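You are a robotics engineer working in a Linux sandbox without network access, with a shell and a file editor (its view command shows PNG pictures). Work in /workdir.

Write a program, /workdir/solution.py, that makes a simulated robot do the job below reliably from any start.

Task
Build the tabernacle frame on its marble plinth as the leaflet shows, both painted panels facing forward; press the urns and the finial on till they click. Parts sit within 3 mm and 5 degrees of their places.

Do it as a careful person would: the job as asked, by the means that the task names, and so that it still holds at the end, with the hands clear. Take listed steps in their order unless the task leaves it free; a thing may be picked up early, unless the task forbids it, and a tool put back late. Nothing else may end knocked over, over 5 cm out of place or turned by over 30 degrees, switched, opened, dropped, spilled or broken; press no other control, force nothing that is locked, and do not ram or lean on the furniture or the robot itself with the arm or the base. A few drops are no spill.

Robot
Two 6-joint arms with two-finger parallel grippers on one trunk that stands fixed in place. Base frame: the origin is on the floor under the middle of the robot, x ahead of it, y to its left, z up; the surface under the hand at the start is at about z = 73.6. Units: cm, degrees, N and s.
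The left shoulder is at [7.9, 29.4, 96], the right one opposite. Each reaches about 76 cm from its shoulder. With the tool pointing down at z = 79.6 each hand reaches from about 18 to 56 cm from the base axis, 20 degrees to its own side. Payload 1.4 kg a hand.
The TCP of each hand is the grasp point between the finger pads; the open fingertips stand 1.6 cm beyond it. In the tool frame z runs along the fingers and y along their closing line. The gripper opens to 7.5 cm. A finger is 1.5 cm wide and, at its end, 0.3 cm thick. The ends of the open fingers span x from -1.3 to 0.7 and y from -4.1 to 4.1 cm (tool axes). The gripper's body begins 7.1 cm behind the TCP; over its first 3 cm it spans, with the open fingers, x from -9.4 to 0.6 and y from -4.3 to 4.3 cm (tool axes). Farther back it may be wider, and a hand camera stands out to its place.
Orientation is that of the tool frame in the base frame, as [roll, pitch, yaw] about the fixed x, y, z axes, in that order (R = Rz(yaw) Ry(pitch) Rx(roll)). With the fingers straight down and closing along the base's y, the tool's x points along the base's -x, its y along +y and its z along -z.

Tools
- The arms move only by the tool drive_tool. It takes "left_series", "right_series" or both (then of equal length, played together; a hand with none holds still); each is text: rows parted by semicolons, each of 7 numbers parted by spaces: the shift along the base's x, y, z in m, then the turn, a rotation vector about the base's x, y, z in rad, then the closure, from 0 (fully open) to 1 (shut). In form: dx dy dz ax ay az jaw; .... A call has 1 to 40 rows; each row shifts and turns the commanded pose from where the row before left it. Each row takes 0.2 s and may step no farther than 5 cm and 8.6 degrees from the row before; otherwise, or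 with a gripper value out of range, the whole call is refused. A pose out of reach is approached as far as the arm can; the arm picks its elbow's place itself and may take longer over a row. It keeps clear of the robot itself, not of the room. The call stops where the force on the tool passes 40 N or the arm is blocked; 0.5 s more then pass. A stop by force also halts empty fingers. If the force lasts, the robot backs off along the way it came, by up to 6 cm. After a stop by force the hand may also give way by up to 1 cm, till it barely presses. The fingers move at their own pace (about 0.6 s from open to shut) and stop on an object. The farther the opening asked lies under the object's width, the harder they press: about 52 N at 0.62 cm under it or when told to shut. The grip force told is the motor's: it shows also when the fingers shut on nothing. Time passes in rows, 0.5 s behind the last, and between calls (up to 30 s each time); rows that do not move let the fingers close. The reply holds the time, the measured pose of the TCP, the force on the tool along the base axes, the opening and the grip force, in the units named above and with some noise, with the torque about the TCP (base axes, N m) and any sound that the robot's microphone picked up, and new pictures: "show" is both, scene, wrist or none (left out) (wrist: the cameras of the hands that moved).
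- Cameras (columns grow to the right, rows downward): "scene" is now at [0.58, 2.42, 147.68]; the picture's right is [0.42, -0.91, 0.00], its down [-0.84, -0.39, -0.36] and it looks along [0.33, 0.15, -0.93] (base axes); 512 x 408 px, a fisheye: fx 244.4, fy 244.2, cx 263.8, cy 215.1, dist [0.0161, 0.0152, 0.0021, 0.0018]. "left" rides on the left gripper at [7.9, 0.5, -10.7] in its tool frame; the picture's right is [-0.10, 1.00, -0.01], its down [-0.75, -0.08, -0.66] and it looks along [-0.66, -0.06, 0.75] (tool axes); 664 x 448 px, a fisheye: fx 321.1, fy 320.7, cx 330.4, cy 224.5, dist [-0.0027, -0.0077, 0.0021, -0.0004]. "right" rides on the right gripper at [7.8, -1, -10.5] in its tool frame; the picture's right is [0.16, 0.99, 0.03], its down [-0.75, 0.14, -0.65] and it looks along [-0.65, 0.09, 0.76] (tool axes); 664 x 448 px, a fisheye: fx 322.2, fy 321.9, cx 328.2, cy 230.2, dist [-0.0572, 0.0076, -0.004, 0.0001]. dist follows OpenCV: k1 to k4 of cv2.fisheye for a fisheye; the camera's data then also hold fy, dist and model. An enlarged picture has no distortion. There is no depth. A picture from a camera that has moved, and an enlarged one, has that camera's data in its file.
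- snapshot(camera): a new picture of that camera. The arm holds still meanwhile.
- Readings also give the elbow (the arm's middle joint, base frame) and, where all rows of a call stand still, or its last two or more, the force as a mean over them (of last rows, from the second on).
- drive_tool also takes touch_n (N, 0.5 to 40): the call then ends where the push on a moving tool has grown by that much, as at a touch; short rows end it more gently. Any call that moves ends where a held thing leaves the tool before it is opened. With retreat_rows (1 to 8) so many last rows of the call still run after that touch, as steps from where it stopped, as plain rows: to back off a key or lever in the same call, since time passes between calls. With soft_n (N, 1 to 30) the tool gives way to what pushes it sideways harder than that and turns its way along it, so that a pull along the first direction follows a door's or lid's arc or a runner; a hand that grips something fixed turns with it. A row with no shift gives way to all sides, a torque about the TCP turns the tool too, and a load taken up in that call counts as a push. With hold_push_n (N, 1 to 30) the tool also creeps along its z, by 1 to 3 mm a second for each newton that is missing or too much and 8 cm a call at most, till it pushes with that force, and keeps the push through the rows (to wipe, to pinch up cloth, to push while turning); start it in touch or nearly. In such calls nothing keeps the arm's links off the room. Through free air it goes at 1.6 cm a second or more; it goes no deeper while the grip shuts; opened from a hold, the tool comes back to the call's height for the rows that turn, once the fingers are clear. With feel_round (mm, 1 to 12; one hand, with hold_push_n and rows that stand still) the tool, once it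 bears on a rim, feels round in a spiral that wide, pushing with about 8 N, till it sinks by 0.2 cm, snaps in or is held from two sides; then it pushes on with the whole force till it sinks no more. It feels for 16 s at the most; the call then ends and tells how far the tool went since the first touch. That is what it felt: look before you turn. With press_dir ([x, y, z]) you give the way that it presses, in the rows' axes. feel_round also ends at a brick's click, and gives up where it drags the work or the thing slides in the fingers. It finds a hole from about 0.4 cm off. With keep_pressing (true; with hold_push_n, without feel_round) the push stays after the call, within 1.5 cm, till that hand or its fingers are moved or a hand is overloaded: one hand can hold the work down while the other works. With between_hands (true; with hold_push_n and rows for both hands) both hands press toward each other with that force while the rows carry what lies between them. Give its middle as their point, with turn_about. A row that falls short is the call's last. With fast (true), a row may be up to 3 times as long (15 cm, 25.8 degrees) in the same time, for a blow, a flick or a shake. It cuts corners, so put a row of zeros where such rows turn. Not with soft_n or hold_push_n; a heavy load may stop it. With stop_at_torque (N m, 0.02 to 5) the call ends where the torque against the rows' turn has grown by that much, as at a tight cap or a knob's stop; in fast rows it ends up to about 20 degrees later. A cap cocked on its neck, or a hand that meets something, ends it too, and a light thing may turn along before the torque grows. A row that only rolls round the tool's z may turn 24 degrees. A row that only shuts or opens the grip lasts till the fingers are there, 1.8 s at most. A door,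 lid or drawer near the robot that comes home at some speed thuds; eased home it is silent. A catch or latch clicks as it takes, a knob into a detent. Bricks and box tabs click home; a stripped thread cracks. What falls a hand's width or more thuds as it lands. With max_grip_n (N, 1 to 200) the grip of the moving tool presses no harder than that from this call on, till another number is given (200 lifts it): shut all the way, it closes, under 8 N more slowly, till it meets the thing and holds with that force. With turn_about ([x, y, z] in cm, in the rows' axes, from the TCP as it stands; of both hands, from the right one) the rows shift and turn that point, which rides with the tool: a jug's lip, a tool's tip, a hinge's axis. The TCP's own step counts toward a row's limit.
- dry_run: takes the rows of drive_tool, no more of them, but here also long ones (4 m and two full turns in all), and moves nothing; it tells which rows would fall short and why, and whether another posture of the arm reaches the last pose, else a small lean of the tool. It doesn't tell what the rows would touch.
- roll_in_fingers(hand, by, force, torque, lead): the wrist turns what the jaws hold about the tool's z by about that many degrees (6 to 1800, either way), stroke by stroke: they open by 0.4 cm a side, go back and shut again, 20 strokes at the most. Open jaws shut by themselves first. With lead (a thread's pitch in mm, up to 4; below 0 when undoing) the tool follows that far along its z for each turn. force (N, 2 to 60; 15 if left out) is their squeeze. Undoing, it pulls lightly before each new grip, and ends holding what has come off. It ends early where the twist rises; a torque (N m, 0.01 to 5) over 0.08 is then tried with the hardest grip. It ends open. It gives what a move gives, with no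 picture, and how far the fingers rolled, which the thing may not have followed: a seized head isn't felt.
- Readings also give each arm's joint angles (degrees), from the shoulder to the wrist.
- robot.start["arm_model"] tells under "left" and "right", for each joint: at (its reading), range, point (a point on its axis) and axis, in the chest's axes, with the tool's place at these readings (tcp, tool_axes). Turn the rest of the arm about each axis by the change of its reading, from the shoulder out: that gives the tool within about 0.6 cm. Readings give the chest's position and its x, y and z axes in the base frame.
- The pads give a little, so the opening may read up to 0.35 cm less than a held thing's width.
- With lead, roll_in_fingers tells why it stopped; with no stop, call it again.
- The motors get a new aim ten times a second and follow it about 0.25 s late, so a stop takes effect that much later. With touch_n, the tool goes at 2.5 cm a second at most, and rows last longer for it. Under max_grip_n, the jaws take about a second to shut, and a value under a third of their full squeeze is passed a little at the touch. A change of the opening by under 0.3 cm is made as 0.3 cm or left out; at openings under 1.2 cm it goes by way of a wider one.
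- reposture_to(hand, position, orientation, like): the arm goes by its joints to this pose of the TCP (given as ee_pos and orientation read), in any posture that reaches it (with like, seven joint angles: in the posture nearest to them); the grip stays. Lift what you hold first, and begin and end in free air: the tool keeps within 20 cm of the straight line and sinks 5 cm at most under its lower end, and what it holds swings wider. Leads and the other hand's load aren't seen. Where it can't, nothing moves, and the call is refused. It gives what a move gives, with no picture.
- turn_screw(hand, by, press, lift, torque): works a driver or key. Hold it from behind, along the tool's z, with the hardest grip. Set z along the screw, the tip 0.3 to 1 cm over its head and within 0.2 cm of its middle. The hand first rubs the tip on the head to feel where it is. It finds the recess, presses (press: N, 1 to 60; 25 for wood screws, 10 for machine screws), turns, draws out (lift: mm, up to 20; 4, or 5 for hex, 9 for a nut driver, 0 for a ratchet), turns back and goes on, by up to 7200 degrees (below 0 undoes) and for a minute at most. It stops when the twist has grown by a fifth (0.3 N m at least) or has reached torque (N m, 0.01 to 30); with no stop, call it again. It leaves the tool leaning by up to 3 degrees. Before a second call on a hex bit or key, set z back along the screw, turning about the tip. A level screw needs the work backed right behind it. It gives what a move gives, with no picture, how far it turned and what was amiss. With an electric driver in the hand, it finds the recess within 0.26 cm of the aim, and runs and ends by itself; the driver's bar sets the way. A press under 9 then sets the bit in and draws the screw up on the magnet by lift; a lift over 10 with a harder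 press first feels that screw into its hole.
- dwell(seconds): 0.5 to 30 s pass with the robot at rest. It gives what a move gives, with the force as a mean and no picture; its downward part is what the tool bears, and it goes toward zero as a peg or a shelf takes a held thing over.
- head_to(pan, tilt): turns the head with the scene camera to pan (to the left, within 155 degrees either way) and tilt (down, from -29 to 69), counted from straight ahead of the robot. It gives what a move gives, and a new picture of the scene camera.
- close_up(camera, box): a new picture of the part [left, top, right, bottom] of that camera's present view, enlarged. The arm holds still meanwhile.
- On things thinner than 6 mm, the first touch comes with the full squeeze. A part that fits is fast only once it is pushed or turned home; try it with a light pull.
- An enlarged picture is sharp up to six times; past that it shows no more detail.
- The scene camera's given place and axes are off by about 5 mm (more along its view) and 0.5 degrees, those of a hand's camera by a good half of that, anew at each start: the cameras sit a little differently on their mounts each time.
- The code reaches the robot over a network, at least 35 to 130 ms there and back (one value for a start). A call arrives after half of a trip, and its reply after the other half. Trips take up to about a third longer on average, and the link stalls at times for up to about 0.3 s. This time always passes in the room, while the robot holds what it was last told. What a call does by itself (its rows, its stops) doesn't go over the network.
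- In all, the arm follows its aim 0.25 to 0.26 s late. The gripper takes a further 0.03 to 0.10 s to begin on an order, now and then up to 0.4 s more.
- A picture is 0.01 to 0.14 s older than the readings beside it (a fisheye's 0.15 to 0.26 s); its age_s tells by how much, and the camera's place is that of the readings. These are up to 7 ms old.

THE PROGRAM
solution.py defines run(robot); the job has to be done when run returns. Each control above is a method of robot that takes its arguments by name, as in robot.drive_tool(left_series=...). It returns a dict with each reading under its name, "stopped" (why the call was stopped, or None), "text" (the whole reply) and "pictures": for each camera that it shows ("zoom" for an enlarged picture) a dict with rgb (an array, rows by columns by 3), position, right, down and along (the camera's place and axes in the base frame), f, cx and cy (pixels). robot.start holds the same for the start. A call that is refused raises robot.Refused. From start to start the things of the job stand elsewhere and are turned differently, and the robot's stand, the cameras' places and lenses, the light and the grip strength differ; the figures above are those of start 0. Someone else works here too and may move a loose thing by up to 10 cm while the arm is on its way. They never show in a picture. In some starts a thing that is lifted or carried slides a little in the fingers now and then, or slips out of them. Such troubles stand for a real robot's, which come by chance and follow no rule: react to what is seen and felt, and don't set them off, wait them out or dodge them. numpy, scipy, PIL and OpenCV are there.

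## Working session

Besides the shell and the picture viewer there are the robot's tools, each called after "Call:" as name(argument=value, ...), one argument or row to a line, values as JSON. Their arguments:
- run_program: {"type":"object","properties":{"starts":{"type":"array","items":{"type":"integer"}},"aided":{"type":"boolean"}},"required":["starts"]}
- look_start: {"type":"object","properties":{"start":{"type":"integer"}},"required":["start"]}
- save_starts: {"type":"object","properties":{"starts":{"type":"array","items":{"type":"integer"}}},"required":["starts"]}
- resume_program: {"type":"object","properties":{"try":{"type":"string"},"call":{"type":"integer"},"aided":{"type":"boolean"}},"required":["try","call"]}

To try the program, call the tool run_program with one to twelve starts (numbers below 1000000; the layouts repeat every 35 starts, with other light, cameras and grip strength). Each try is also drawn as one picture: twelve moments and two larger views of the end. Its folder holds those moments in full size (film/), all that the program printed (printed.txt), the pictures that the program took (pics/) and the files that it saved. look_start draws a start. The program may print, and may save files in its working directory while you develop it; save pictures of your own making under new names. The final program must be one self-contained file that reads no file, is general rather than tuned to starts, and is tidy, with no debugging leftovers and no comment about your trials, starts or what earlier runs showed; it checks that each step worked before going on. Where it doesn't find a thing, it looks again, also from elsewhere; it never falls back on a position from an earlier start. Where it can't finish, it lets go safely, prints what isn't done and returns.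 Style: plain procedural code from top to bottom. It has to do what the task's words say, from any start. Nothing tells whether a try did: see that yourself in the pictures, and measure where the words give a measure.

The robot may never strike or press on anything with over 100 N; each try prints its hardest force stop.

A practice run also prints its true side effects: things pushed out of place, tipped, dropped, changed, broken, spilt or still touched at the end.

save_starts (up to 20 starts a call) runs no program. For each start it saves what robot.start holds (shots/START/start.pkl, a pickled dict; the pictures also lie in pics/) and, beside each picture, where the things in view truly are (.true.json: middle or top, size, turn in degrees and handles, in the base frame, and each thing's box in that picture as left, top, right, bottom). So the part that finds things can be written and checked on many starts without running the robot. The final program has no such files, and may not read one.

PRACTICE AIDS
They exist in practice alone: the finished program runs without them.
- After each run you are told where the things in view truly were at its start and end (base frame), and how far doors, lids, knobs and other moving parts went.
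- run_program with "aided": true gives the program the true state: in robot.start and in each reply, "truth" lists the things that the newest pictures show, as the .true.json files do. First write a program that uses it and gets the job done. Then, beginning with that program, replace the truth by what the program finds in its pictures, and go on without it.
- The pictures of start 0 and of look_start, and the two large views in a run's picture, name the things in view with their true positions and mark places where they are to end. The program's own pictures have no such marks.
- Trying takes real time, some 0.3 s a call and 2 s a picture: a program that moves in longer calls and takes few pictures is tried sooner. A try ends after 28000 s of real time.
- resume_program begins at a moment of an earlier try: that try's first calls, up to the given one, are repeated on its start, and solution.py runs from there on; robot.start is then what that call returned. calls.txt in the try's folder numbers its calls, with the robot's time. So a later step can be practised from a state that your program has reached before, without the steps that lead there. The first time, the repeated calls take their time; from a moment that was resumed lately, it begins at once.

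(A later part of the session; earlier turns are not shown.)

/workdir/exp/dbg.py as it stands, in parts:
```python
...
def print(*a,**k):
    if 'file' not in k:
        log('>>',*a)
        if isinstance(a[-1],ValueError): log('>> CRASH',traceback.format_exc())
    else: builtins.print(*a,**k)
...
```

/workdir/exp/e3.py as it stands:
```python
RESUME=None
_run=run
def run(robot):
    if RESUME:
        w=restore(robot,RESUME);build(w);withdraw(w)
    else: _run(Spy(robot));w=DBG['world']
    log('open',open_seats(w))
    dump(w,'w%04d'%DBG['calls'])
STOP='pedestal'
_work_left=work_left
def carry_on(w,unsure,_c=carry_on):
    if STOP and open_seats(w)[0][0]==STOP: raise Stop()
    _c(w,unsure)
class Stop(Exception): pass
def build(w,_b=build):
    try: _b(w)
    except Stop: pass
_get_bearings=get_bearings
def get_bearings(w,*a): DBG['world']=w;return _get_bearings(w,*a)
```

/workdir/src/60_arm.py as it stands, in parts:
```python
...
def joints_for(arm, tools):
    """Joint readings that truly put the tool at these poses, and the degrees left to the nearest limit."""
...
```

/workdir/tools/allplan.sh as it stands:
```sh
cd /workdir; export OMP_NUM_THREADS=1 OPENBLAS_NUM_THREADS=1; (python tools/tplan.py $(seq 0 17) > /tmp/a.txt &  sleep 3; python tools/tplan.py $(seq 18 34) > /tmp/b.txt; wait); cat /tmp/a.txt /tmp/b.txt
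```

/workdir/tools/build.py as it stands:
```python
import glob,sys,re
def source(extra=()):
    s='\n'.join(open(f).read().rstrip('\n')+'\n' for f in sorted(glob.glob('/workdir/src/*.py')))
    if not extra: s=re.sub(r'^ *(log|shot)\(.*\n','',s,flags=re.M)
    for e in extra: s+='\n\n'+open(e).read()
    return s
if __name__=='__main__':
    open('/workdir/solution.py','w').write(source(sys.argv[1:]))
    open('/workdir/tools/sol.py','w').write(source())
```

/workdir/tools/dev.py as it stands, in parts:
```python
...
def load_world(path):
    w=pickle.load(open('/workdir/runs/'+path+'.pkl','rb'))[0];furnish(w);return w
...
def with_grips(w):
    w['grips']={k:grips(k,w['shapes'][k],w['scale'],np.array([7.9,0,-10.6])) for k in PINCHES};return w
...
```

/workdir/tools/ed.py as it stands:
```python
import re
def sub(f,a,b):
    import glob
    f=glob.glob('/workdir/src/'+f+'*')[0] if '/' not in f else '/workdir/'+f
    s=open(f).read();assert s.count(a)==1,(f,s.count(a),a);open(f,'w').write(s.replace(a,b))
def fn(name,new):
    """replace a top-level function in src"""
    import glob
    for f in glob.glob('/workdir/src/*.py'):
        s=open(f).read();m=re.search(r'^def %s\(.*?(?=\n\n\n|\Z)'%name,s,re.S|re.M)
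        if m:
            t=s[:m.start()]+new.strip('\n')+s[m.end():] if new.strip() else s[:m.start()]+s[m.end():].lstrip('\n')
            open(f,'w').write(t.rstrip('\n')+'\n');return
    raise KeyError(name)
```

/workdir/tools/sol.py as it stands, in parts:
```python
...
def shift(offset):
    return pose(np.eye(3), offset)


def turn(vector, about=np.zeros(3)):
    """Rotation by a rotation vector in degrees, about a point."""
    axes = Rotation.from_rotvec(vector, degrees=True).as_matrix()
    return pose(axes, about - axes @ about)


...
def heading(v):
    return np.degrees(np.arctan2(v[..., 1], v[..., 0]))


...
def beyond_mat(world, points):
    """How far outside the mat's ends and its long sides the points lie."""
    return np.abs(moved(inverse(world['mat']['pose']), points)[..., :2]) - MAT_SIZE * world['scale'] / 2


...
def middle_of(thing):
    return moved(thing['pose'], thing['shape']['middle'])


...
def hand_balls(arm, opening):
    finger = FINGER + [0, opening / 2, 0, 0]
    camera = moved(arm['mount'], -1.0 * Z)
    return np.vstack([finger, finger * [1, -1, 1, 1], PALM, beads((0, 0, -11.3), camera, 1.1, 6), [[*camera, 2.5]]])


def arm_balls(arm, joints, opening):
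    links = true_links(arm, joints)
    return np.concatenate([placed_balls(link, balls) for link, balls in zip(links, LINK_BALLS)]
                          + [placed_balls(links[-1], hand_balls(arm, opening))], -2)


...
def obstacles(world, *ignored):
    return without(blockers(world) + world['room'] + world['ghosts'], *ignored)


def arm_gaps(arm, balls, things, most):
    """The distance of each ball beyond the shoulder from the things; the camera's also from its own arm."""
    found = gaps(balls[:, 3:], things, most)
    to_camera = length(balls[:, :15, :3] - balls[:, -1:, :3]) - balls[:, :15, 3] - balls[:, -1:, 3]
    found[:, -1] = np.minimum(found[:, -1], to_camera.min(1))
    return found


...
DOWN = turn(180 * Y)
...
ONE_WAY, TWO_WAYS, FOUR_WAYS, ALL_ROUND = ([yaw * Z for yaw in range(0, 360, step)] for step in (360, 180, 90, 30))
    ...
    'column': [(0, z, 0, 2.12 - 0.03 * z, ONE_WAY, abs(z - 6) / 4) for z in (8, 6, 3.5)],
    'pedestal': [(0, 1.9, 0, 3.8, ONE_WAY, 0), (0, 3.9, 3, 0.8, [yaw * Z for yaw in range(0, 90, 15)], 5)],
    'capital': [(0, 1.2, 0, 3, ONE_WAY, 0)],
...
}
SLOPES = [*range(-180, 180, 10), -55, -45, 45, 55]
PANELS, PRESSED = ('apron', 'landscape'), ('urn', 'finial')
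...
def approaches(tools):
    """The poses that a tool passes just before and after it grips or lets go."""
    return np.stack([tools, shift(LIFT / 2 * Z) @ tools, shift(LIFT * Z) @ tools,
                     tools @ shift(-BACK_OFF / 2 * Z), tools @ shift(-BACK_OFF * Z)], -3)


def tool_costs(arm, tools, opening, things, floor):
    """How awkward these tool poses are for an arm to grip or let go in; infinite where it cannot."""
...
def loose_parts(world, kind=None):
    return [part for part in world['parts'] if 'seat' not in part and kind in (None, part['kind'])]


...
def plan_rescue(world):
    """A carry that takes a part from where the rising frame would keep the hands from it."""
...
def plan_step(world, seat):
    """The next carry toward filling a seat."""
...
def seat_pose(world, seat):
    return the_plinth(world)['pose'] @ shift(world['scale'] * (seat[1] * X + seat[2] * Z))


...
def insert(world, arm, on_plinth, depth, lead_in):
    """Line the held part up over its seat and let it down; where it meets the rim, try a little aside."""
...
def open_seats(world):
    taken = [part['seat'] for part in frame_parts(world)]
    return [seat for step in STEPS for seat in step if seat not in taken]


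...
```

```bash
cd /workdir/tools && cat ../src/60_arm.py; cat > /tmp/t.py <<'E'
import sys; sys.path.insert(0,'/workdir/tools')
from dev import *
w=with_grips(load_world('040_start58/w0127'));w.setdefault('failures',[])
p=loose_parts(w,'pedestal')[1];arm=w['arms'][1]
print(heading(p['pose'][:3,0]),heading(middle_of(p)-arm['foot']),w['scale'],arm['foot'],beyond_mat(w,middle_of(p)),p['pose'][2,3],w['mat']['pose'][2,3])
h=heading(middle_of(p)-arm['foot'])
hand=hand_balls(arm,2.8)
for z in (1.9,2.4,3.9,4.4):
  for short in (0.7,1.25):
    for pitch in (50,55,58,60,65,70):
      out=[]
      for dy in (-20,-10,0,10,20):
        tool=shift(p['pose'][:3,3]+z*w['scale']*Z)@turn((h+dy)*Z)@turn(-pitch*Y)@DOWN@shift(-short*Z)
        j,room=joints_for(arm,tool[None])
        out.append(room[0])
      print(z,short,pitch,np.round(out,1),'floor %.1f'%((tool[2,:3]@hand[:,:3].T+tool[2,3]-1.2*hand[:,3]).min()-w['mat']['pose'][2,3]),tool[:3,2],tool[:3,0])
E
OMP_NUM_THREADS=1 python /tmp/t.py
```

```text
# ---------------------------------------------------------------- arms
# An arm's true pose differs from its readings. The model of that difference has 22 numbers:
# shift and turn of the foot, six joint offsets, four sags, shift and turn of the camera's mount.
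# What the latest picture shows beyond that model is the trim, which holds till the arm travels on.

ERROR_SPREAD = np.repeat([2.5, 1.5, 3.0, 0.4, 0.3, 0.4], [3, 3, 6, 4, 3, 3])
STIFFNESS = np.repeat([122, 17.5], 3)  # N cm per degree
FULL_OPENING = 7.5


def make_arm(start, name):
    model = start['arm_model'][name]
    real = length(np.array(model['axis'])) > 0.5
    point, axis, at = (np.array(model[key])[real] for key in ('point', 'axis', 'at'))
    tool_axes = np.array(model['tool_axes'])
    upper, fore = point[2] - point[1], point[3] - point[2]
    drop = point[4] - point[3] - dot(point[4] - point[3], axis[4]) * axis[4]
    arm = {'name': name, 'side': np.sign(axis[0][2]), 'limits': np.array(model['range'])[real],
           'foot': np.array([*point[0][:2], point[1][2]]) + start['chest position'],
           'links': [length((point[1] - point[0])[:2]), length(upper), length(fore), length(drop)],
           'crook': at[2] - angle(upper, fore), 'tip': tool_axes @ (model['tcp'] - point[3] - drop),
           'errors': np.zeros(22), 'trim': np.eye(4), 'sightings': [], 'held': None, 'pressed': None,
           'opening': FULL_OPENING, 'grey': np.zeros(2, np.float32)}
    read_arm(arm, start)
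    arm['aim'] = arm['read']
    arm['mount'] = inverse(arm['read']) @ camera_pose(start['pictures'][name])
    return arm


def read_arm(arm, reply):
    name = arm['name']
    axes = Rotation.from_euler('xyz', reply[name + '_orientation'], degrees=True).as_matrix()
    arm['read'] = pose(axes, reply[name + '_ee_pos'])
    arm['joints'] = solve_joints(arm, arm['read'])[0]
    arm['width'] = reply[name + '_grip_width']
    arm['force'] = np.array(reply.get(name + '_mean force', reply[name + '_wrist_force']))
    carry_along(arm)


def carry_along(arm):
    if arm['held']:
        arm['held']['pose'] = tool_pose(arm) @ arm['held']['in_hand']


def hinge(offset, axis, degrees):
    """Poses that shift and then turn about a coordinate axis, one for each angle."""
    matrix = np.tile(shift(offset), np.shape(degrees) + (1, 1))
    i, j = (axis + 1) % 3, (axis + 2) % 3
    matrix[..., i, i] = matrix[..., j, j] = np.cos(np.radians(degrees))
    matrix[..., j, i] = np.sin(np.radians(degrees))
    matrix[..., i, j] = -matrix[..., j, i]
    return matrix


def link_poses(arm, joints):
    """Poses of the six links and of the tool, as the readings would give them."""
    (out, upper, fore, drop), side, q = arm['links'], arm['side'], np.moveaxis(joints, -1, 0)
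    steps = [hinge(arm['foot'], 2, side * q[0]), hinge(out * X, 1, q[1]), hinge(upper * Z, 1, q[2] - arm['crook']),
             hinge(fore * Z, 1, q[3] + arm['crook']), hinge(drop * Z, 0, side * (q[4] - 90)),
             hinge(0 * Z, 2, side * q[5]), shift(arm['tip'])]
    return list(itertools.accumulate(steps, np.matmul))


def solve_joints(arm, tools):
    """Joint angles at which the readings give these tool poses, and the cosine of the elbow's bend."""
    (out, upper, fore, drop), side = arm['links'], arm['side']
    x, z = tools[..., :3, 0], tools[..., :3, 2]
    wrist = tools[..., :3, 3] - tools[..., :3, :3] @ arm['tip'] - arm['foot']
    radial = unit(wrist * [1, 1, 0])
    swing = np.arcsin(np.clip(dot(z, np.cross(Z, radial)), -1, 1))
    pitch = np.pi - np.arctan2(dot(z, radial), -z[..., 2])
    far, high = dot(wrist, radial) - out - drop * np.sin(pitch), wrist[..., 2] - drop * np.cos(pitch)
    stretch = (far ** 2 + high ** 2 - upper ** 2 - fore ** 2) / (2 * upper * fore)
    bend = np.arccos(np.clip(stretch, -1, 1))
    shoulder = np.arctan2(far, high) - np.arctan2(fore * np.sin(bend), upper + fore * np.cos(bend))
    elbow = bend + np.radians(arm['crook'])
    unrolled = radial * np.cos(pitch)[..., None] - Z * np.sin(pitch)[..., None]
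    roll = np.arctan2(dot(np.cross(unrolled, x), z), dot(unrolled, x))
    joints = [side * np.radians(heading(radial)), shoulder, elbow, pitch - shoulder - elbow,
              np.pi / 2 - side * swing, side * roll]
    return np.degrees(np.stack(joints, -1)), stretch


def joint_errors(arm, joints, errors):
    links = link_poses(arm, joints)
    weight = links[5][..., :3, 3] + 4 * links[5][..., :3, 2]
    wrong = np.zeros(np.shape(joints)) + errors[6:12]
    for k, axis, lever in ((1, 1, 30), (2, 1, 30), (3, 1, 12), (4, 0, 12)):
        torque = np.cross(weight - links[k][..., :3, 3], -Z)
        wrong[..., k] += errors[11 + k] * dot(torque, links[k][..., :3, axis]) / lever
    return wrong


def foot_error(arm, errors):
    return arm['trim'] @ shift(errors[:3]) @ turn(errors[3:6], arm['foot'])


def true_links(arm, joints, errors=None):
    errors = arm['errors'] if errors is None else errors
    foot = foot_error(arm, errors)
    return [foot @ link for link in link_poses(arm, joints + joint_errors(arm, joints, errors))]


def true_mount(arm, errors=None):
    errors = arm['errors'] if errors is None else errors
    return arm['mount'] @ shift(errors[16:19]) @ turn(errors[19:22])


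def tool_pose(arm):
    return true_links(arm, arm['joints'])[-1]


def joints_for(arm, tools):
    """Joint readings that truly put the tool at these poses, and the degrees left to the nearest limit."""
    joints, stretch = solve_joints(arm, inverse(foot_error(arm, arm['errors'])) @ tools)
    joints = joints - joint_errors(arm, joints - arm['errors'][6:12], arm['errors'])
    room = np.minimum(joints - arm['limits'][:, 0], arm['limits'][:, 1] - joints).min(-1)
    room = np.minimum(room, joints[..., 2] - arm['crook'] - 8)
    return joints, np.where(stretch < 1, room, -90)


def overdrive(arm, joints, points, force=-Z):
    """Degrees by which the joints' command must lead for a point of the hand to exert a force."""
    torques = [dot(np.cross(points - link[..., :3, 3], force), link[..., :3, axis]) * (1 if axis == 1 else arm['side'])
               for link, axis in zip(true_links(arm, joints), (2, 1, 1, 1, 0, 2))]
    return np.stack(torques, -1) / STIFFNESS


def misfits(arm, errors, sightings):
    """How far the model's camera poses lie from those that the pictures gave, in units of their noise.

    Sightings from much the same posture count as one.
    """
    seen, joints, weights = (np.array([s[key] for s in sightings]) for key in ('pose', 'joints', 'weight'))
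    model = true_links(arm, joints, errors)[-1] @ true_mount(arm, errors)
    turns = Rotation.from_matrix(seen[:, :3, :3] @ model[:, :3, :3].transpose(0, 2, 1)).as_rotvec()
    misses = np.einsum('nij,nj->ni', weights, np.hstack([seen[:, :3, 3] - model[:, :3, 3], turns]))
    discount = (1 + dot(misses, misses) / 16) ** 0.3 * np.sqrt((cdist(joints, joints) < 12).sum(1))
    return np.append(misses / discount[:, None], errors / ERROR_SPREAD)


def calibrate(arm):
    arm['trim'] = np.eye(4)
    arm['errors'] = least_squares(lambda errors: misfits(arm, errors, arm['sightings']), arm['errors'],
                                  x_scale=ERROR_SPREAD, ftol=1e-3).x
-2.573681979183724 1.955311572701006 0.9546338259365365 [  6. -30.  96.] [-14.75 -12.97] 74.16291132172968 74.16293789803409
1.9 0.7 50 [-90. -90. -90. -90. -90.] floor -0.1 [ 0.71  0.29 -0.64] [-0.6  -0.24 -0.77]
1.9 0.7 55 [-90.  -90.    2.3  -4.9 -90. ] floor -1.4 [ 0.76  0.31 -0.57] [-0.53 -0.21 -0.82]
1.9 0.7 58 [-90.   11.5  15.2  12.9   0.4] floor -2.2 [ 0.79  0.32 -0.53] [-0.49 -0.2  -0.85]
1.9 0.7 60 [ 6.8 17.5 20.5 18.5 10.1] floor -2.7 [ 0.8   0.32 -0.5 ] [-0.46 -0.19 -0.87]
1.9 0.7 65 [20.2 27.4 29.7 28.2 22.1] floor -4.0 [ 0.84  0.34 -0.42] [-0.39 -0.16 -0.91]
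1.9 0.7 70 [27.5 33.6 35.8 34.4 29.1] floor -5.3 [ 0.87  0.35 -0.34] [-0.32 -0.13 -0.94]
1.9 1.25 50 [-90. -90. -90. -90. -90.] floor 0.3 [ 0.71  0.29 -0.64] [-0.6  -0.24 -0.77]
1.9 1.25 55 [-90.    5.2  10.2   7.1 -90. ] floor -1.1 [ 0.76  0.31 -0.57] [-0.53 -0.21 -0.82]
1.9 1.25 58 [ 5.2 16.8 20.  17.9  8.9] floor -1.9 [ 0.79  0.32 -0.53] [-0.49 -0.2  -0.85]
1.9 1.25 60 [12.9 21.8 24.6 22.8 15.5] floor -2.4 [ 0.8   0.32 -0.5 ] [-0.46 -0.19 -0.87]
1.9 1.25 65 [24.1 30.8 33.1 31.6 25.9] floor -3.8 [ 0.84  0.34 -0.42] [-0.39 -0.16 -0.91]
1.9 1.25 70 [30.8 36.8 38.8 37.5 32.4] floor -5.1 [ 0.87  0.35 -0.34] [-0.32 -0.13 -0.94]
2.4 0.7 50 [-90. -90. -90. -90. -90.] floor 0.4 [ 0.71  0.29 -0.64] [-0.6  -0.24 -0.77]
2.4 0.7 55 [-90.  -90.    2.5  -4.3 -90. ] floor -0.9 [ 0.76  0.31 -0.57] [-0.53 -0.21 -0.82]
2.4 0.7 58 [-90.   11.8  15.5  13.1   0.8] floor -1.7 [ 0.79  0.32 -0.53] [-0.49 -0.2  -0.85]
2.4 0.7 60 [ 7.1 17.7 20.8 18.8 10.4] floor -2.2 [ 0.8   0.32 -0.5 ] [-0.46 -0.19 -0.87]
2.4 0.7 65 [20.5 27.7 30.  28.5 22.5] floor -3.5 [ 0.84  0.34 -0.42] [-0.39 -0.16 -0.91]
2.4 0.7 70 [27.9 34.  36.1 34.8 29.5] floor -4.8 [ 0.87  0.35 -0.34] [-0.32 -0.13 -0.94]
2.4 1.25 50 [-90. -90. -90. -90. -90.] floor 0.7 [ 0.71  0.29 -0.64] [-0.6  -0.24 -0.77]
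2.4 1.25 55 [-90.    5.3  10.3   7.2 -90. ] floor -0.6 [ 0.76  0.31 -0.57] [-0.53 -0.21 -0.82]
2.4 1.25 58 [ 5.5 16.9 20.1 18.1  9.1] floor -1.4 [ 0.79  0.32 -0.53] [-0.49 -0.2  -0.85]
2.4 1.25 60 [13.2 22.  24.8 23.  15.7] floor -2.0 [ 0.8   0.32 -0.5 ] [-0.46 -0.19 -0.87]
2.4 1.25 65 [24.4 31.1 33.4 31.9 26.2] floor -3.3 [ 0.84  0.34 -0.42] [-0.39 -0.16 -0.91]
2.4 1.25 70 [31.2 37.1 39.2 37.8 32.8] floor -4.6 [ 0.87  0.35 -0.34] [-0.32 -0.13 -0.94]
3.9 0.7 50 [-90. -90. -90. -90. -90.] floor 1.8 [ 0.71  0.29 -0.64] [-0.6  -0.24 -0.77]
3.9 0.7 55 [-90.  -90.    2.6  -4.1 -90. ] floor 0.5 [ 0.76  0.31 -0.57] [-0.53 -0.21 -0.82]
3.9 0.7 58 [-90.   12.1  15.8  13.4   1.5] floor -0.3 [ 0.79  0.32 -0.53] [-0.49 -0.2  -0.85]
3.9 0.7 60 [ 7.8 18.2 21.2 19.3 11. ] floor -0.8 [ 0.8   0.32 -0.5 ] [-0.46 -0.19 -0.87]
3.9 0.7 65 [21.3 28.4 30.7 29.2 23.3] floor -2.1 [ 0.84  0.34 -0.42] [-0.39 -0.16 -0.91]
3.9 0.7 70 [29.  35.  37.1 35.7 30.6] floor -3.4 [ 0.87  0.35 -0.34] [-0.32 -0.13 -0.94]
3.9 1.25 50 [-90. -90. -90. -90. -90.] floor 2.2 [ 0.71  0.29 -0.64] [-0.6  -0.24 -0.77]
3.9 1.25 55 [-90.    5.2  10.3   7.1 -90. ] floor 0.8 [ 0.76  0.31 -0.57] [-0.53 -0.21 -0.82]
3.9 1.25 58 [ 5.7 17.2 20.3 18.3  9.4] floor 0.0 [ 0.79  0.32 -0.53] [-0.49 -0.2  -0.85]
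3.9 1.25 60 [13.6 22.4 25.1 23.3 16.1] floor -0.5 [ 0.8   0.32 -0.5 ] [-0.46 -0.19 -0.87]
3.9 1.25 65 [25.1 31.7 34.  32.5 26.9] floor -1.9 [ 0.84  0.34 -0.42] [-0.39 -0.16 -0.91]
3.9 1.25 70 [32.1 38.  40.  38.7 33.7] floor -3.2 [ 0.87  0.35 -0.34] [-0.32 -0.13 -0.94]
4.4 0.7 50 [-90. -90. -90. -90. -90.] floor 2.3 [ 0.71  0.29 -0.64] [-0.6  -0.24 -0.77]
4.4 0.7 55 [-90.  -90.    2.5  -4.6 -90. ] floor 1.0 [ 0.76  0.31 -0.57] [-0.53 -0.21 -0.82]
4.4 0.7 58 [-90.   12.1  15.8  13.5   1.5] floor 0.2 [ 0.79  0.32 -0.53] [-0.49 -0.2  -0.85]
4.4 0.7 60 [ 7.9 18.3 21.3 19.3 11.1] floor -0.3 [ 0.8   0.32 -0.5 ] [-0.46 -0.19 -0.87]
4.4 0.7 65 [21.5 28.5 30.9 29.4 23.5] floor -1.6 [ 0.84  0.34 -0.42] [-0.39 -0.16 -0.91]
4.4 0.7 70 [29.2 35.2 37.3 36.  30.8] floor -2.9 [ 0.87  0.35 -0.34] [-0.32 -0.13 -0.94]
4.4 1.25 50 [-90. -90. -90. -90. -90.] floor 2.6 [ 0.71  0.29 -0.64] [-0.6  -0.24 -0.77]
4.4 1.25 55 [-90.    5.   10.1   6.9 -90. ] floor 1.3 [ 0.76  0.31 -0.57] [-0.53 -0.21 -0.82]
4.4 1.25 58 [ 5.7 17.1 20.3 18.3  9.3] floor 0.5 [ 0.79  0.32 -0.53] [-0.49 -0.2  -0.85]
4.4 1.25 60 [13.6 22.4 25.2 23.4 16.1] floor -0.1 [ 0.8   0.32 -0.5 ] [-0.46 -0.19 -0.87]
4.4 1.25 65 [25.2 31.9 34.1 32.6 27. ] floor -1.4 [ 0.84  0.34 -0.42] [-0.39 -0.16 -0.91]
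4.4 1.25 70 [32.4 38.2 40.3 38.9 33.9] floor -2.7 [ 0.87  0.35 -0.34] [-0.32 -0.13 -0.94]
```

```bash
cd /workdir/tools && cat > /tmp/t.py <<'E'
import sys; sys.path.insert(0,'/workdir/tools')
from dev import *
w=with_grips(load_world('040_start58/w0127'));w.setdefault('failures',[])
p=loose_parts(w,'pedestal')[1];arm=w['arms'][1]
h=heading(middle_of(p)-arm['foot'])
print([(o['kind'],middle_of(o).round(1)) for o in w['parts'] if middle_of(o)[1]<-10])
for z in (3.9,4.4):
  for pitch in (55,58):
    for dy in (-20,-10,-4.5,0,10,20):
        tool=shift(p['pose'][:3,3]+z*w['scale']*Z)@turn((h+dy)*Z)@turn(-pitch*Y)@DOWN@shift(-1.25*Z)
        j,room=joints_for(arm,approaches(tool))
        b=arm_balls(arm,j,2.8)
        g=[(o.get('kind','?'),round(float(arm_gaps(arm,b,[o],3).min()),1)) for o in obstacles(w,p,w['table'],w['mat'])]
        print(z,pitch,dy,room.round(0),[x for x in g if x[1]<1.5],tool_costs(arm,tool[None],2.8,obstacles(w,p,w['table'],w['mat']),w['mat']['pose'][2,3]))
E
OMP_NUM_THREADS=1 python /tmp/t.py
```

```text
[('column', array([ 60. , -27.4,  79.7])), ('column', array([ 58.9, -20.1,  79.7])), ('capital', array([ 70.4, -36.5,  74.9])), ('urn', array([ 47.7, -12.4,  75.3])), ('pedestal', array([ 50.9, -40.6,  76.6])), ('finial', array([ 55.2, -18.9,  75.1])), ('landscape', array([ 69.8, -24.1,  80.4])), ('base', array([ 43.7, -41.1,  75.4])), ('pedestal', array([ 79.4, -27.5,  76.6]))]
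3.9 55 -20 [-90. -90. -90.  15.  29.] [('column', -0.4), ('landscape', -2.5)] [inf]
3.9 55 -10 [ 5.  4.  1. 24. 36.] [('column', -1.7), ('landscape', -2.5), ('?', 1.1)] [inf]
3.9 55 -4.5 [ 9.  8.  6. 27. 38.] [('column', -3.1), ('landscape', -2.2), ('?', 1.3)] [inf]
3.9 55 0 [10.  9.  8. 27. 38.] [('column', -1.8), ('landscape', -2.5)] [inf]
3.9 55 10 [ 7.  6.  4. 25. 37.] [('landscape', -2.5)] [inf]
3.9 55 20 [-90. -90. -90.  18.  31.] [('landscape', -2.3)] [inf]
3.9 58 -20 [ 6.  5.  3. 24. 35.] [('column', -0.5), ('landscape', -2.4)] [inf]
3.9 58 -10 [17. 17. 16. 32. 42.] [('column', -1.7), ('landscape', -2.3), ('?', 0.4)] [inf]
3.9 58 -4.5 [20. 19. 19. 33. 44.] [('column', -3.2), ('landscape', -2.5), ('?', 0.7)] [inf]
3.9 58 0 [20. 20. 19. 34. 44.] [('column', -1.8), ('landscape', -2.3), ('?', 1.4)] [inf]
3.9 58 10 [18. 18. 17. 32. 43.] [('landscape', -2.3)] [inf]
3.9 58 20 [ 9.  9.  7. 26. 37.] [('landscape', -2.5)] [inf]
4.4 55 -20 [-90. -90. -90.  15.  28.] [('column', -0.4), ('landscape', -2.5)] [inf]
4.4 55 -10 [ 5.  3. -0. 24. 36.] [('column', -1.7), ('landscape', -2.3)] [inf]
4.4 55 -4.5 [ 9.  8.  6. 26. 38.] [('column', -3.1), ('landscape', -2.2)] [inf]
4.4 55 0 [10.  9.  7. 27. 38.] [('column', -1.7), ('landscape', -2.5)] [inf]
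4.4 55 10 [ 7.  6.  3. 25. 37.] [('landscape', -2.5)] [inf]
4.4 55 20 [-90. -90. -90.  18.  30.] [('landscape', -2.3)] [inf]
4.4 58 -20 [ 6.  5.  2. 24. 35.] [('column', -0.5), ('landscape', -2.4)] [inf]
4.4 58 -10 [17. 17. 16. 32. 42.] [('column', -1.7), ('landscape', -2.3), ('?', 0.8)] [inf]
4.4 58 -4.5 [20. 19. 18. 33. 44.] [('column', -3.2), ('landscape', -2.5), ('?', 1.1)] [inf]
4.4 58 0 [20. 20. 19. 34. 44.] [('column', -1.8), ('landscape', -2.3)] [inf]
4.4 58 10 [18. 18. 17. 32. 43.] [('landscape', -2.3)] [inf]
4.4 58 20 [ 9.  9.  7. 26. 37.] [('landscape', -2.5)] [inf]
```

```bash
cd /workdir && cat tools/tplan.py; OMP_NUM_THREADS=1 python tools/tplan.py 23
```

```text
from dev import *
W=pickle.load(open('/workdir/v/worlds.pkl','rb'))
def prep(s):
    w=W[s];furnish(w);w['grips']={k:grips(k,w['shapes'][k],w['scale'],np.array([7.9,0,-10.6])) for k in PINCHES}
    w.update(ghosts=[],failures=[],rearward=X,chance=np.random.default_rng(0))
    return w,the_plinth(w)
if __name__=='__main__':
  for s in map(int,sys.argv[1:]):
    w,pl=prep(s);t0=time.time()
    line=f"{s:2d}:"
    for seat in open_seats(w):
        kind=seat[0];at=seat_pose(w,seat);goal=shift(SLIDE.get(kind,0)*Z)@at
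        c=loose_parts(w,kind);line+=' '
        p=c[0] if c else dict(kind=kind,shape=w['shapes'][kind],pose=at)
        if not c: line+='-'
        else:
          for _ in range(6):
            try: mv=plan_rescue(w) or plan_step(w,seat)
            except Setback: line+=f"{kind}-{'PICK' if not np.isfinite(pick_table(w,p)[0]).any() else 'LINK'}";break
            sl=length(turn_between(mv['tool'],max(mv['part']['pose']@symmetries(mv['part']['kind'])@mv['grip'],key=lambda t:np.trace(t[:3,:3].T@mv['tool'][:3,:3]))))
            line+=f"{'' if mv['part']['kind']==kind else '('+mv['part']['kind'][:4]+')'}{mv['arm']['name'][0]}{'p' if mv['width']<.81 and mv['part']['kind']!='apron' else ''}{'/'*round(sl/12)}"+(f"{mv['cost']-6:.0f}" if mv['final'] else '+')
            mv['part']['pose']=mv['place']
            if mv['final']: p=mv['part'];break
        if not c: w['parts'].append(p)
        p['pose']=at;p['seat']=seat
    print(line,'%.0fs'%(time.time()-t0),flush=True)
23: l/+l4 rp9 pedestal-PICK l2 l5 r6 r4 r3 r+l5 l7 r/12 lp23 lp14 lp16 - r+l4 - 12s
```

```bash
cd /workdir && ls shots/23/pics; python - <<'E'
import json
t=json.load(open('/workdir/shots/23/pics/000_scene.true.json'))
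for x in (t if isinstance(t,list) else t['things']): print(x)
E
```

```text
000_left.json
000_left.png
000_left.true.json
000_right.json
000_right.png
000_right.true.json
000_scene.json
000_scene.png
000_scene.true.json
{'name': 'marble plinth', 'centre': [54.4, 8.0, 76.2], 'size': [20.9, 7.1, 3.0], 'yaw': -89.0, 'tilt': 0, 'foot_top_z': [74.7, 77.7], 'box': [195, 173, 245, 195]}
{'name': 'blue pedestal', 'centre': [50.8, -39.3, 77.1], 'size': [3.6, 3.6, 4.8], 'yaw': 105.0, 'tilt': 0, 'foot_top_z': [74.7, 79.4], 'box': [337, 178, 353, 192]}
{'name': 'column base', 'centre': [43.6, -39.8, 75.9], 'size': [3.0, 2.9, 2.4], 'yaw': 180.0, 'tilt': 0, 'foot_top_z': [74.7, 77.1], 'box': [346, 199, 355, 208]}
{'name': 'red column', 'centre': [58.5, -18.7, 80.3], 'size': [2.0, 2.0, 11.1], 'yaw': -100.0, 'tilt': 0, 'foot_top_z': [74.7, 85.8], 'box': [285, 152, 294, 175]}
{'name': 'column capital', 'centre': [70.2, -34.9, 75.5], 'size': [2.8, 2.8, 1.5], 'yaw': -133.0, 'tilt': 0, 'foot_top_z': [74.7, 76.2], 'box': [318, 142, 327, 151]}
{'name': 'blue pedestal', 'centre': [79.0, -25.8, 77.1], 'size': [3.6, 3.6, 4.8], 'yaw': -2.0, 'tilt': 0, 'foot_top_z': [74.7, 79.4]}
{'name': 'column base', 'centre': [46.1, -1.2, 75.9], 'size': [3.0, 2.9, 2.4], 'yaw': 169.0, 'tilt': 0, 'foot_top_z': [74.7, 77.1], 'box': [237, 199, 246, 208]}
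{'name': 'red column', 'centre': [59.7, -26.0, 80.3], 'size': [2.0, 2.0, 11.1], 'yaw': -95.0, 'tilt': 0, 'foot_top_z': [74.7, 85.8], 'box': [303, 149, 312, 172]}
{'name': 'column capital', 'centre': [39.6, 1.6, 75.5], 'size': [2.8, 2.8, 1.5], 'yaw': 146.0, 'tilt': 0, 'foot_top_z': [74.7, 76.2], 'box': [227, 215, 240, 226]}
{'name': 'blue apron panel', 'centre': [66.0, 8.6, 76.4], 'size': [10.3, 0.8, 3.4], 'yaw': 95.0, 'tilt': 0, 'foot_top_z': [74.7, 78.1], 'box': [200, 153, 227, 163]}
{'name': 'gilt sill', 'centre': [57.4, 34.9, 75.3], 'size': [19.6, 4.9, 1.1], 'yaw': 80.0, 'tilt': 0, 'foot_top_z': [74.7, 75.8], 'box': [120, 173, 167, 190]}
{'name': 'landscape panel', 'centre': [69.4, -22.5, 80.9], 'size': [10.1, 1.0, 12.4], 'yaw': -49.0, 'tilt': 0, 'foot_top_z': [74.7, 87.1], 'box': [283, 121, 308, 159]}
{'name': 'blue frieze', 'centre': [47.5, 33.2, 76.6], 'size': [18.0, 3.6, 3.9], 'yaw': -106.0, 'tilt': 0, 'foot_top_z': [74.7, 78.6], 'box': [121, 194, 169, 214]}
{'name': 'gilt cornice', 'centre': [39.5, 34.1, 75.6], 'size': [20.3, 5.3, 1.7], 'yaw': 85.0, 'tilt': 0, 'foot_top_z': [74.7, 76.4], 'box': [112, 215, 168, 234]}
{'name': 'gilt pediment', 'centre': [43.4, 13.4, 76.8], 'size': [12.2, 2.3, 4.3], 'yaw': 153.0, 'tilt': 0, 'foot_top_z': [74.7, 79.0], 'box': [186, 197, 210, 229]}
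{'name': 'gilt urn', 'centre': [66.2, -1.9, 75.8], 'size': [2.3, 2.3, 3.3], 'yaw': -139.0, 'tilt': 86, 'foot_top_z': [74.6, 77.1], 'box': [237, 153, 246, 162]}
```

View /workdir/shots/23/pics/000_scene.png

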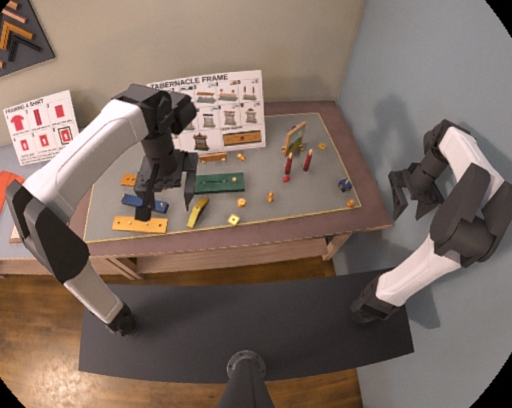

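```bash
cd /workdir/tools && cat > seq.py <<'E'
# seq.py RUN/wNNNN [n] : plan the rest offline from a dump
import sys; sys.path.insert(0,'/workdir/tools')
from dev import *
def play(w,n=99):
  for seat in open_seats(w)[:n]:
    for _ in range(7):
        t0=time.time()
        try: mv=plan_rescue(w) or plan_step(w,seat)
        except Setback as e: print(seat,e);break
        print(seat[:2],mv['part']['kind'],mv['arm']['name'],'cost %.1f'%mv['cost'],mv['final'],middle_of(mv['part']),'->',mv['place'][:3,3],'z',mv['tool'][:3,2],'w%.1f'%mv['width'],'%.0fs'%(time.time()-t0))
        mv['part']['pose']=mv['place']
        if mv['final']: mv['part']['seat']=seat;mv['part']['pose']=seat_pose(w,seat);break
if __name__=='__main__':
  w=with_grips(load_world(sys.argv[1]));w['failures']=[]
  play(w,int(sys.argv[2]) if sys.argv[2:] else 99)
E
mv seq.py play.py; OMP_NUM_THREADS=1 python play.py 040_start58/w0127
```

```text
('pedestal', -7.5) pedestal right cost 14.8 True [ 50.92 -40.64  76.56] -> [55.07 13.89 76.07] z [ 0.68 -0.19 -0.71] w0.8 0s
('pedestal', 7.5) landscape right cost 16.9 False [ 69.81 -24.05  80.42] -> [ 51.9  -34.18  74.16] z [ 0.53 -0.63 -0.57] w1.0 1s
('pedestal', 7.5) pedestal right cost 31.4 True [ 79.38 -27.49  76.56] -> [55.11 -0.43 76.07] z [ 0.8   0.18 -0.57] w0.8 1s
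('sill', 0) sill left cost 11.6 True [58.4  33.75 74.74] -> [55.09  6.73 78.94] z [ 0.1   0.49 -0.87] w5.0 0s
('base', -7.5) base left cost 10.7 True [46.71 -2.38 75.36] -> [55.07 13.89 80.08] z [ 0.14  0.11 -0.98] w2.9 0s
('base', 7.5) base right cost 12.0 True [ 43.74 -41.06  75.36] -> [55.11 -0.43 80.08] z [ 0.48 -0.13 -0.87] w2.9 0s
('column', -7.5) column right cost 9.6 True [ 58.91 -20.07  79.75] -> [55.07 13.89 81.61] z [ 0.73  0.23 -0.64] w1.9 0s
('column', 7.5) column right cost 8.1 True [ 59.98 -27.4   79.75] -> [55.11 -0.43 81.61] z [ 0.5  -0.06 -0.87] w1.9 0s
('landscape', 0) landscape right cost 17.1 False [ 51.9  -34.18  80.42] -> [43.83 -6.12 74.16] z [ 0.  0. -1.] w1.0 1s
('landscape', 0) landscape left cost 10.2 True [43.83 -6.12 80.42] -> [55.09  6.73 79.32] z [ 0.61 -0.35 -0.71] w1.0 0s
('capital', -7.5) capital left cost 12.6 True [40.14  0.51 74.92] -> [55.07 13.89 91.49] z [ 0.41 -0.29 -0.87] w2.9 0s
('capital', 7.5) capital right cost 14.5 True [ 70.43 -36.5   74.92] -> [55.11 -0.43 91.49] z [ 0.52 -0.48 -0.71] w2.9 0s
('frieze', 0) frieze left cost 14.5 True [49.9  26.73 76.13] -> [55.09  6.73 91.92] z [-0.13 -0.48 -0.87] w3.6 0s
('cornice', 0) cornice left cost 19.3 True [40.48 33.08 75.02] -> [55.09  6.73 94.02] z [ 0.5  -0.05 -0.87] w0.8 0s
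('pediment', 0) pediment left cost 22.3 True [44.12 12.27 76.32] -> [55.09  6.73 94.97] z [ 0.54  0.34 -0.77] w0.8 0s
('finial', 0) finial left cost 18.5 True [ 55.22 -18.88  75.13] -> [55.09  6.73 98.41] z [ 0.38 -0.61 -0.69] w1.9 0s
('urn', -8.3) urn left cost 13.0 True [ 47.7  -12.36  75.29] -> [55.07 14.65 94.97] z [ 0.71 -0.12 -0.69] w2.3 1s
('urn', 8.3) urn right cost 23.0 False [66.91 -3.28 75.29] -> [ 46.63 -25.45  75.17] z [ 0.53  0.45 -0.72] w2.3 1s
('urn', 8.3) urn right cost 12.6 True [ 47.47 -26.89  75.29] -> [55.11 -1.19 94.97] z [-0.26  0.45 -0.86] w2.3 0s
```

```bash
cd /workdir/tools && cat > e.py <<'E'
from ed import *
sub('80',"""    'pedestal': [(0, 1.9, 0, 3.8, ONE_WAY, 0), (0, 3.9, 3, 0.8, [yaw * Z for yaw in range(0, 90, 15)], 5)],""",
"""    'pedestal': [(0, 1.9, 0, 3.8, ONE_WAY, 0)]
    + [(0, z, 3, 0.8, [yaw * Z for yaw in range(0, 90, 15)], cost) for z, cost in ((3.9, 5), (4.35, 12))],""")
sub('80',"-55, -45, 45, 55]","-58, -55, -45, 45, 55, 58]")
E
python e.py; cd ..; sed -i "s/^STOP='pedestal'/STOP=None/" exp/e3.py; bash tools/allplan.sh
```

```text
 0: l3 l2 rp7 l2 l5 r5 l2 r2 r+l1 l5 r4 l2 l3 l/11 - l10 - 8s
 1: l2 l2 r4 l2 l4 rp/31 l3 r3 l5 l4 r5 l3 l3 l4 - r7 - 12s
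 2: l4 l3 rp7 l1 l5 r4 r2 r1 r2 l7 - l2 l2 l/7 - l10 r+l4 11s
 3: l+r2 r4 r2 l+r2 r6 r5 r3 r3 r3 r5 r2 l+r3 l+r3 lp16 - l15 - 9s
 4: l3 l2 r2 l2 l4 l5 l2 r3 r2 l6 r3 l3 l7 l/14 - r+l5 - 9s
 5: l2 l2 l3 l1 l4 l5 l2 r3 l6 l2 l3 l2 l2 l/13 - r13 - 8s
 6: l/+l3 l3 lp10 l1 r6 r6 r2 r2 r+l2 l2 l5 l2 l3 l/15 - r6 - 8s
 7: r+l2 l2 r2 l3 r6 r5 r4 r2 r2 l11 - r5 l+r4 l+r5 - r6 r5 7s
 8: l+r4 l2 r3 l2 l4 r5 r3 r3 r7 r10 r7 l5 l5 l5 - r+l3 - 8s
 9: l14 l3 r3 l1 r7 r7 r3 r2 r+l2 l3 l2 l3 l3 l6 - r13 - 7s
10: l3 l2 l2 l1 r+l4 rp28 l3 r3 r6 l6 r+r4 l+r8 lp13 lp18 - l5 - 15s
11: l2 l2 l2 l1 l4 r7 l2 l2 l6 r+l2 r+l2 l2 l2 l3 - r+l2 - 6s
12: r7 r3 r4 r1 r5 rp14 r2 r2 r+r2 r3 r2 r4 l6 r5 - r+l5 - 8s
13: l9 l2 r3 l2 l5 (land)r+rp/33 r3 r2 r+l2 l3 l3 l3 l3 l4 - r+r6 - 13s
14: l2 l2 l2 l10 l4 l6 l2 l2 l+l2 l2 l/9 l2 l3 lp16 - r+l7 - 10s
15: l/+l2 l2 l3 l3 l5 r7 r3 r3 r+l1 r7 r10 l2 l3 l5 - r9 - 10s
16: (capi)l+l+r2 r3 r4 l1 l4 r4 r2 r2 r2 l2 r2 l4 l5 l4 - r10 - 6s
17: r+r2 r2 rp/21 l2 l5 r6 r2 r2 r+l2 r7 r7 l4 l5 l5 - r6 - 6s
18: l3 l2 r2 l1 l4 r8 l3 r2 r2 l3 r3 l3 l4 l4 - r+l4 - 9s
19: l5 r4 r4 l1 l4 r4 r1 r1 r1 l2 r2 l2 l2 l3 - l/18 - 6s
20: l/+l2 r4 rp9 l1 l4 r9 r3 l3 r+l1 l2 r+l2 l2 lp15 l5 - r+r5 - 10s
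21: l7 l3 r2 l1 l5 rp/25 r3 r1 r2 r4 r2 l6 l4 l8 - r12 - 12s
22: l6 l2 r2 l1 l5 l5 l3 r3 r+l1 r+l2 r7 l3 l4 l6 - r6 - 10s
23: l/+l4 rp9 pedestal-PICK l2 l5 r6 r4 r3 r+l5 l7 r/12 lp23 lp14 lp16 - r+l4 - 17s
24: l3 l2 l2 l3 l5 r7 l3 r2 r+l1 l3 r7 l3 l3 l5 - r+l4 - 10s
25: r+l2 l2 rp8 l2 l6 r5 l3 r3 r+r4 l6 r3 l+r4 r8 lp16 - r22 - 8s
26: (urn)l+l6 l2 l2 l5 l6 - l2 l2 l+l1 l3 l9 l6 l5 l8 - l4 l6 18s
27: l+l2 l2 - l2 l5 l6 l3 r2 l/38 l3 r8 l3 l4 lp16 - r11 r+r5 12s
28: l2 l2 r3 l1 l6 r9 l2 r2 r3 l6 r3 l7 l+r5 l+r6 - l/16 - 7s
29: l3 l4 rp8 l1 l4 r5 l3 r2 r+l1 r+l2 r4 l2 l7 l3 - r17 - 7s
30: r+r3 r4 r2 l2 r6 rp/20 r2 r2 r2 l3 l4 l4 l4 l/14 - r20 - 6s
31: r+l2 l2 r2 l2 l5 (land)r+r6 r3 r2 r3 l7 r3 l8 l+r4 lp17 - l10 - 13s
32: r+r2 r3 rp6 r2 r5 r5 r2 r2 r2 l4 r5 l4 l5 lp16 - r8 - 6s
33: (urn)r+l+l2 l2 r6 l3 l5 l6 l3 r3 r6 l7 r8 lp23 l+lp13 lp16 - r12 - 10s
34: l5 l3 r3 l6 l4 r5 l3 r3 l4 l2 - l2 l3 l3 - r8 l/13 7s
```

```bash
cd /workdir && python tools/build.py exp/dbg.py exp/e3.py && grep -n "^STOP" solution.py
```

```text
2433:STOP=None
```

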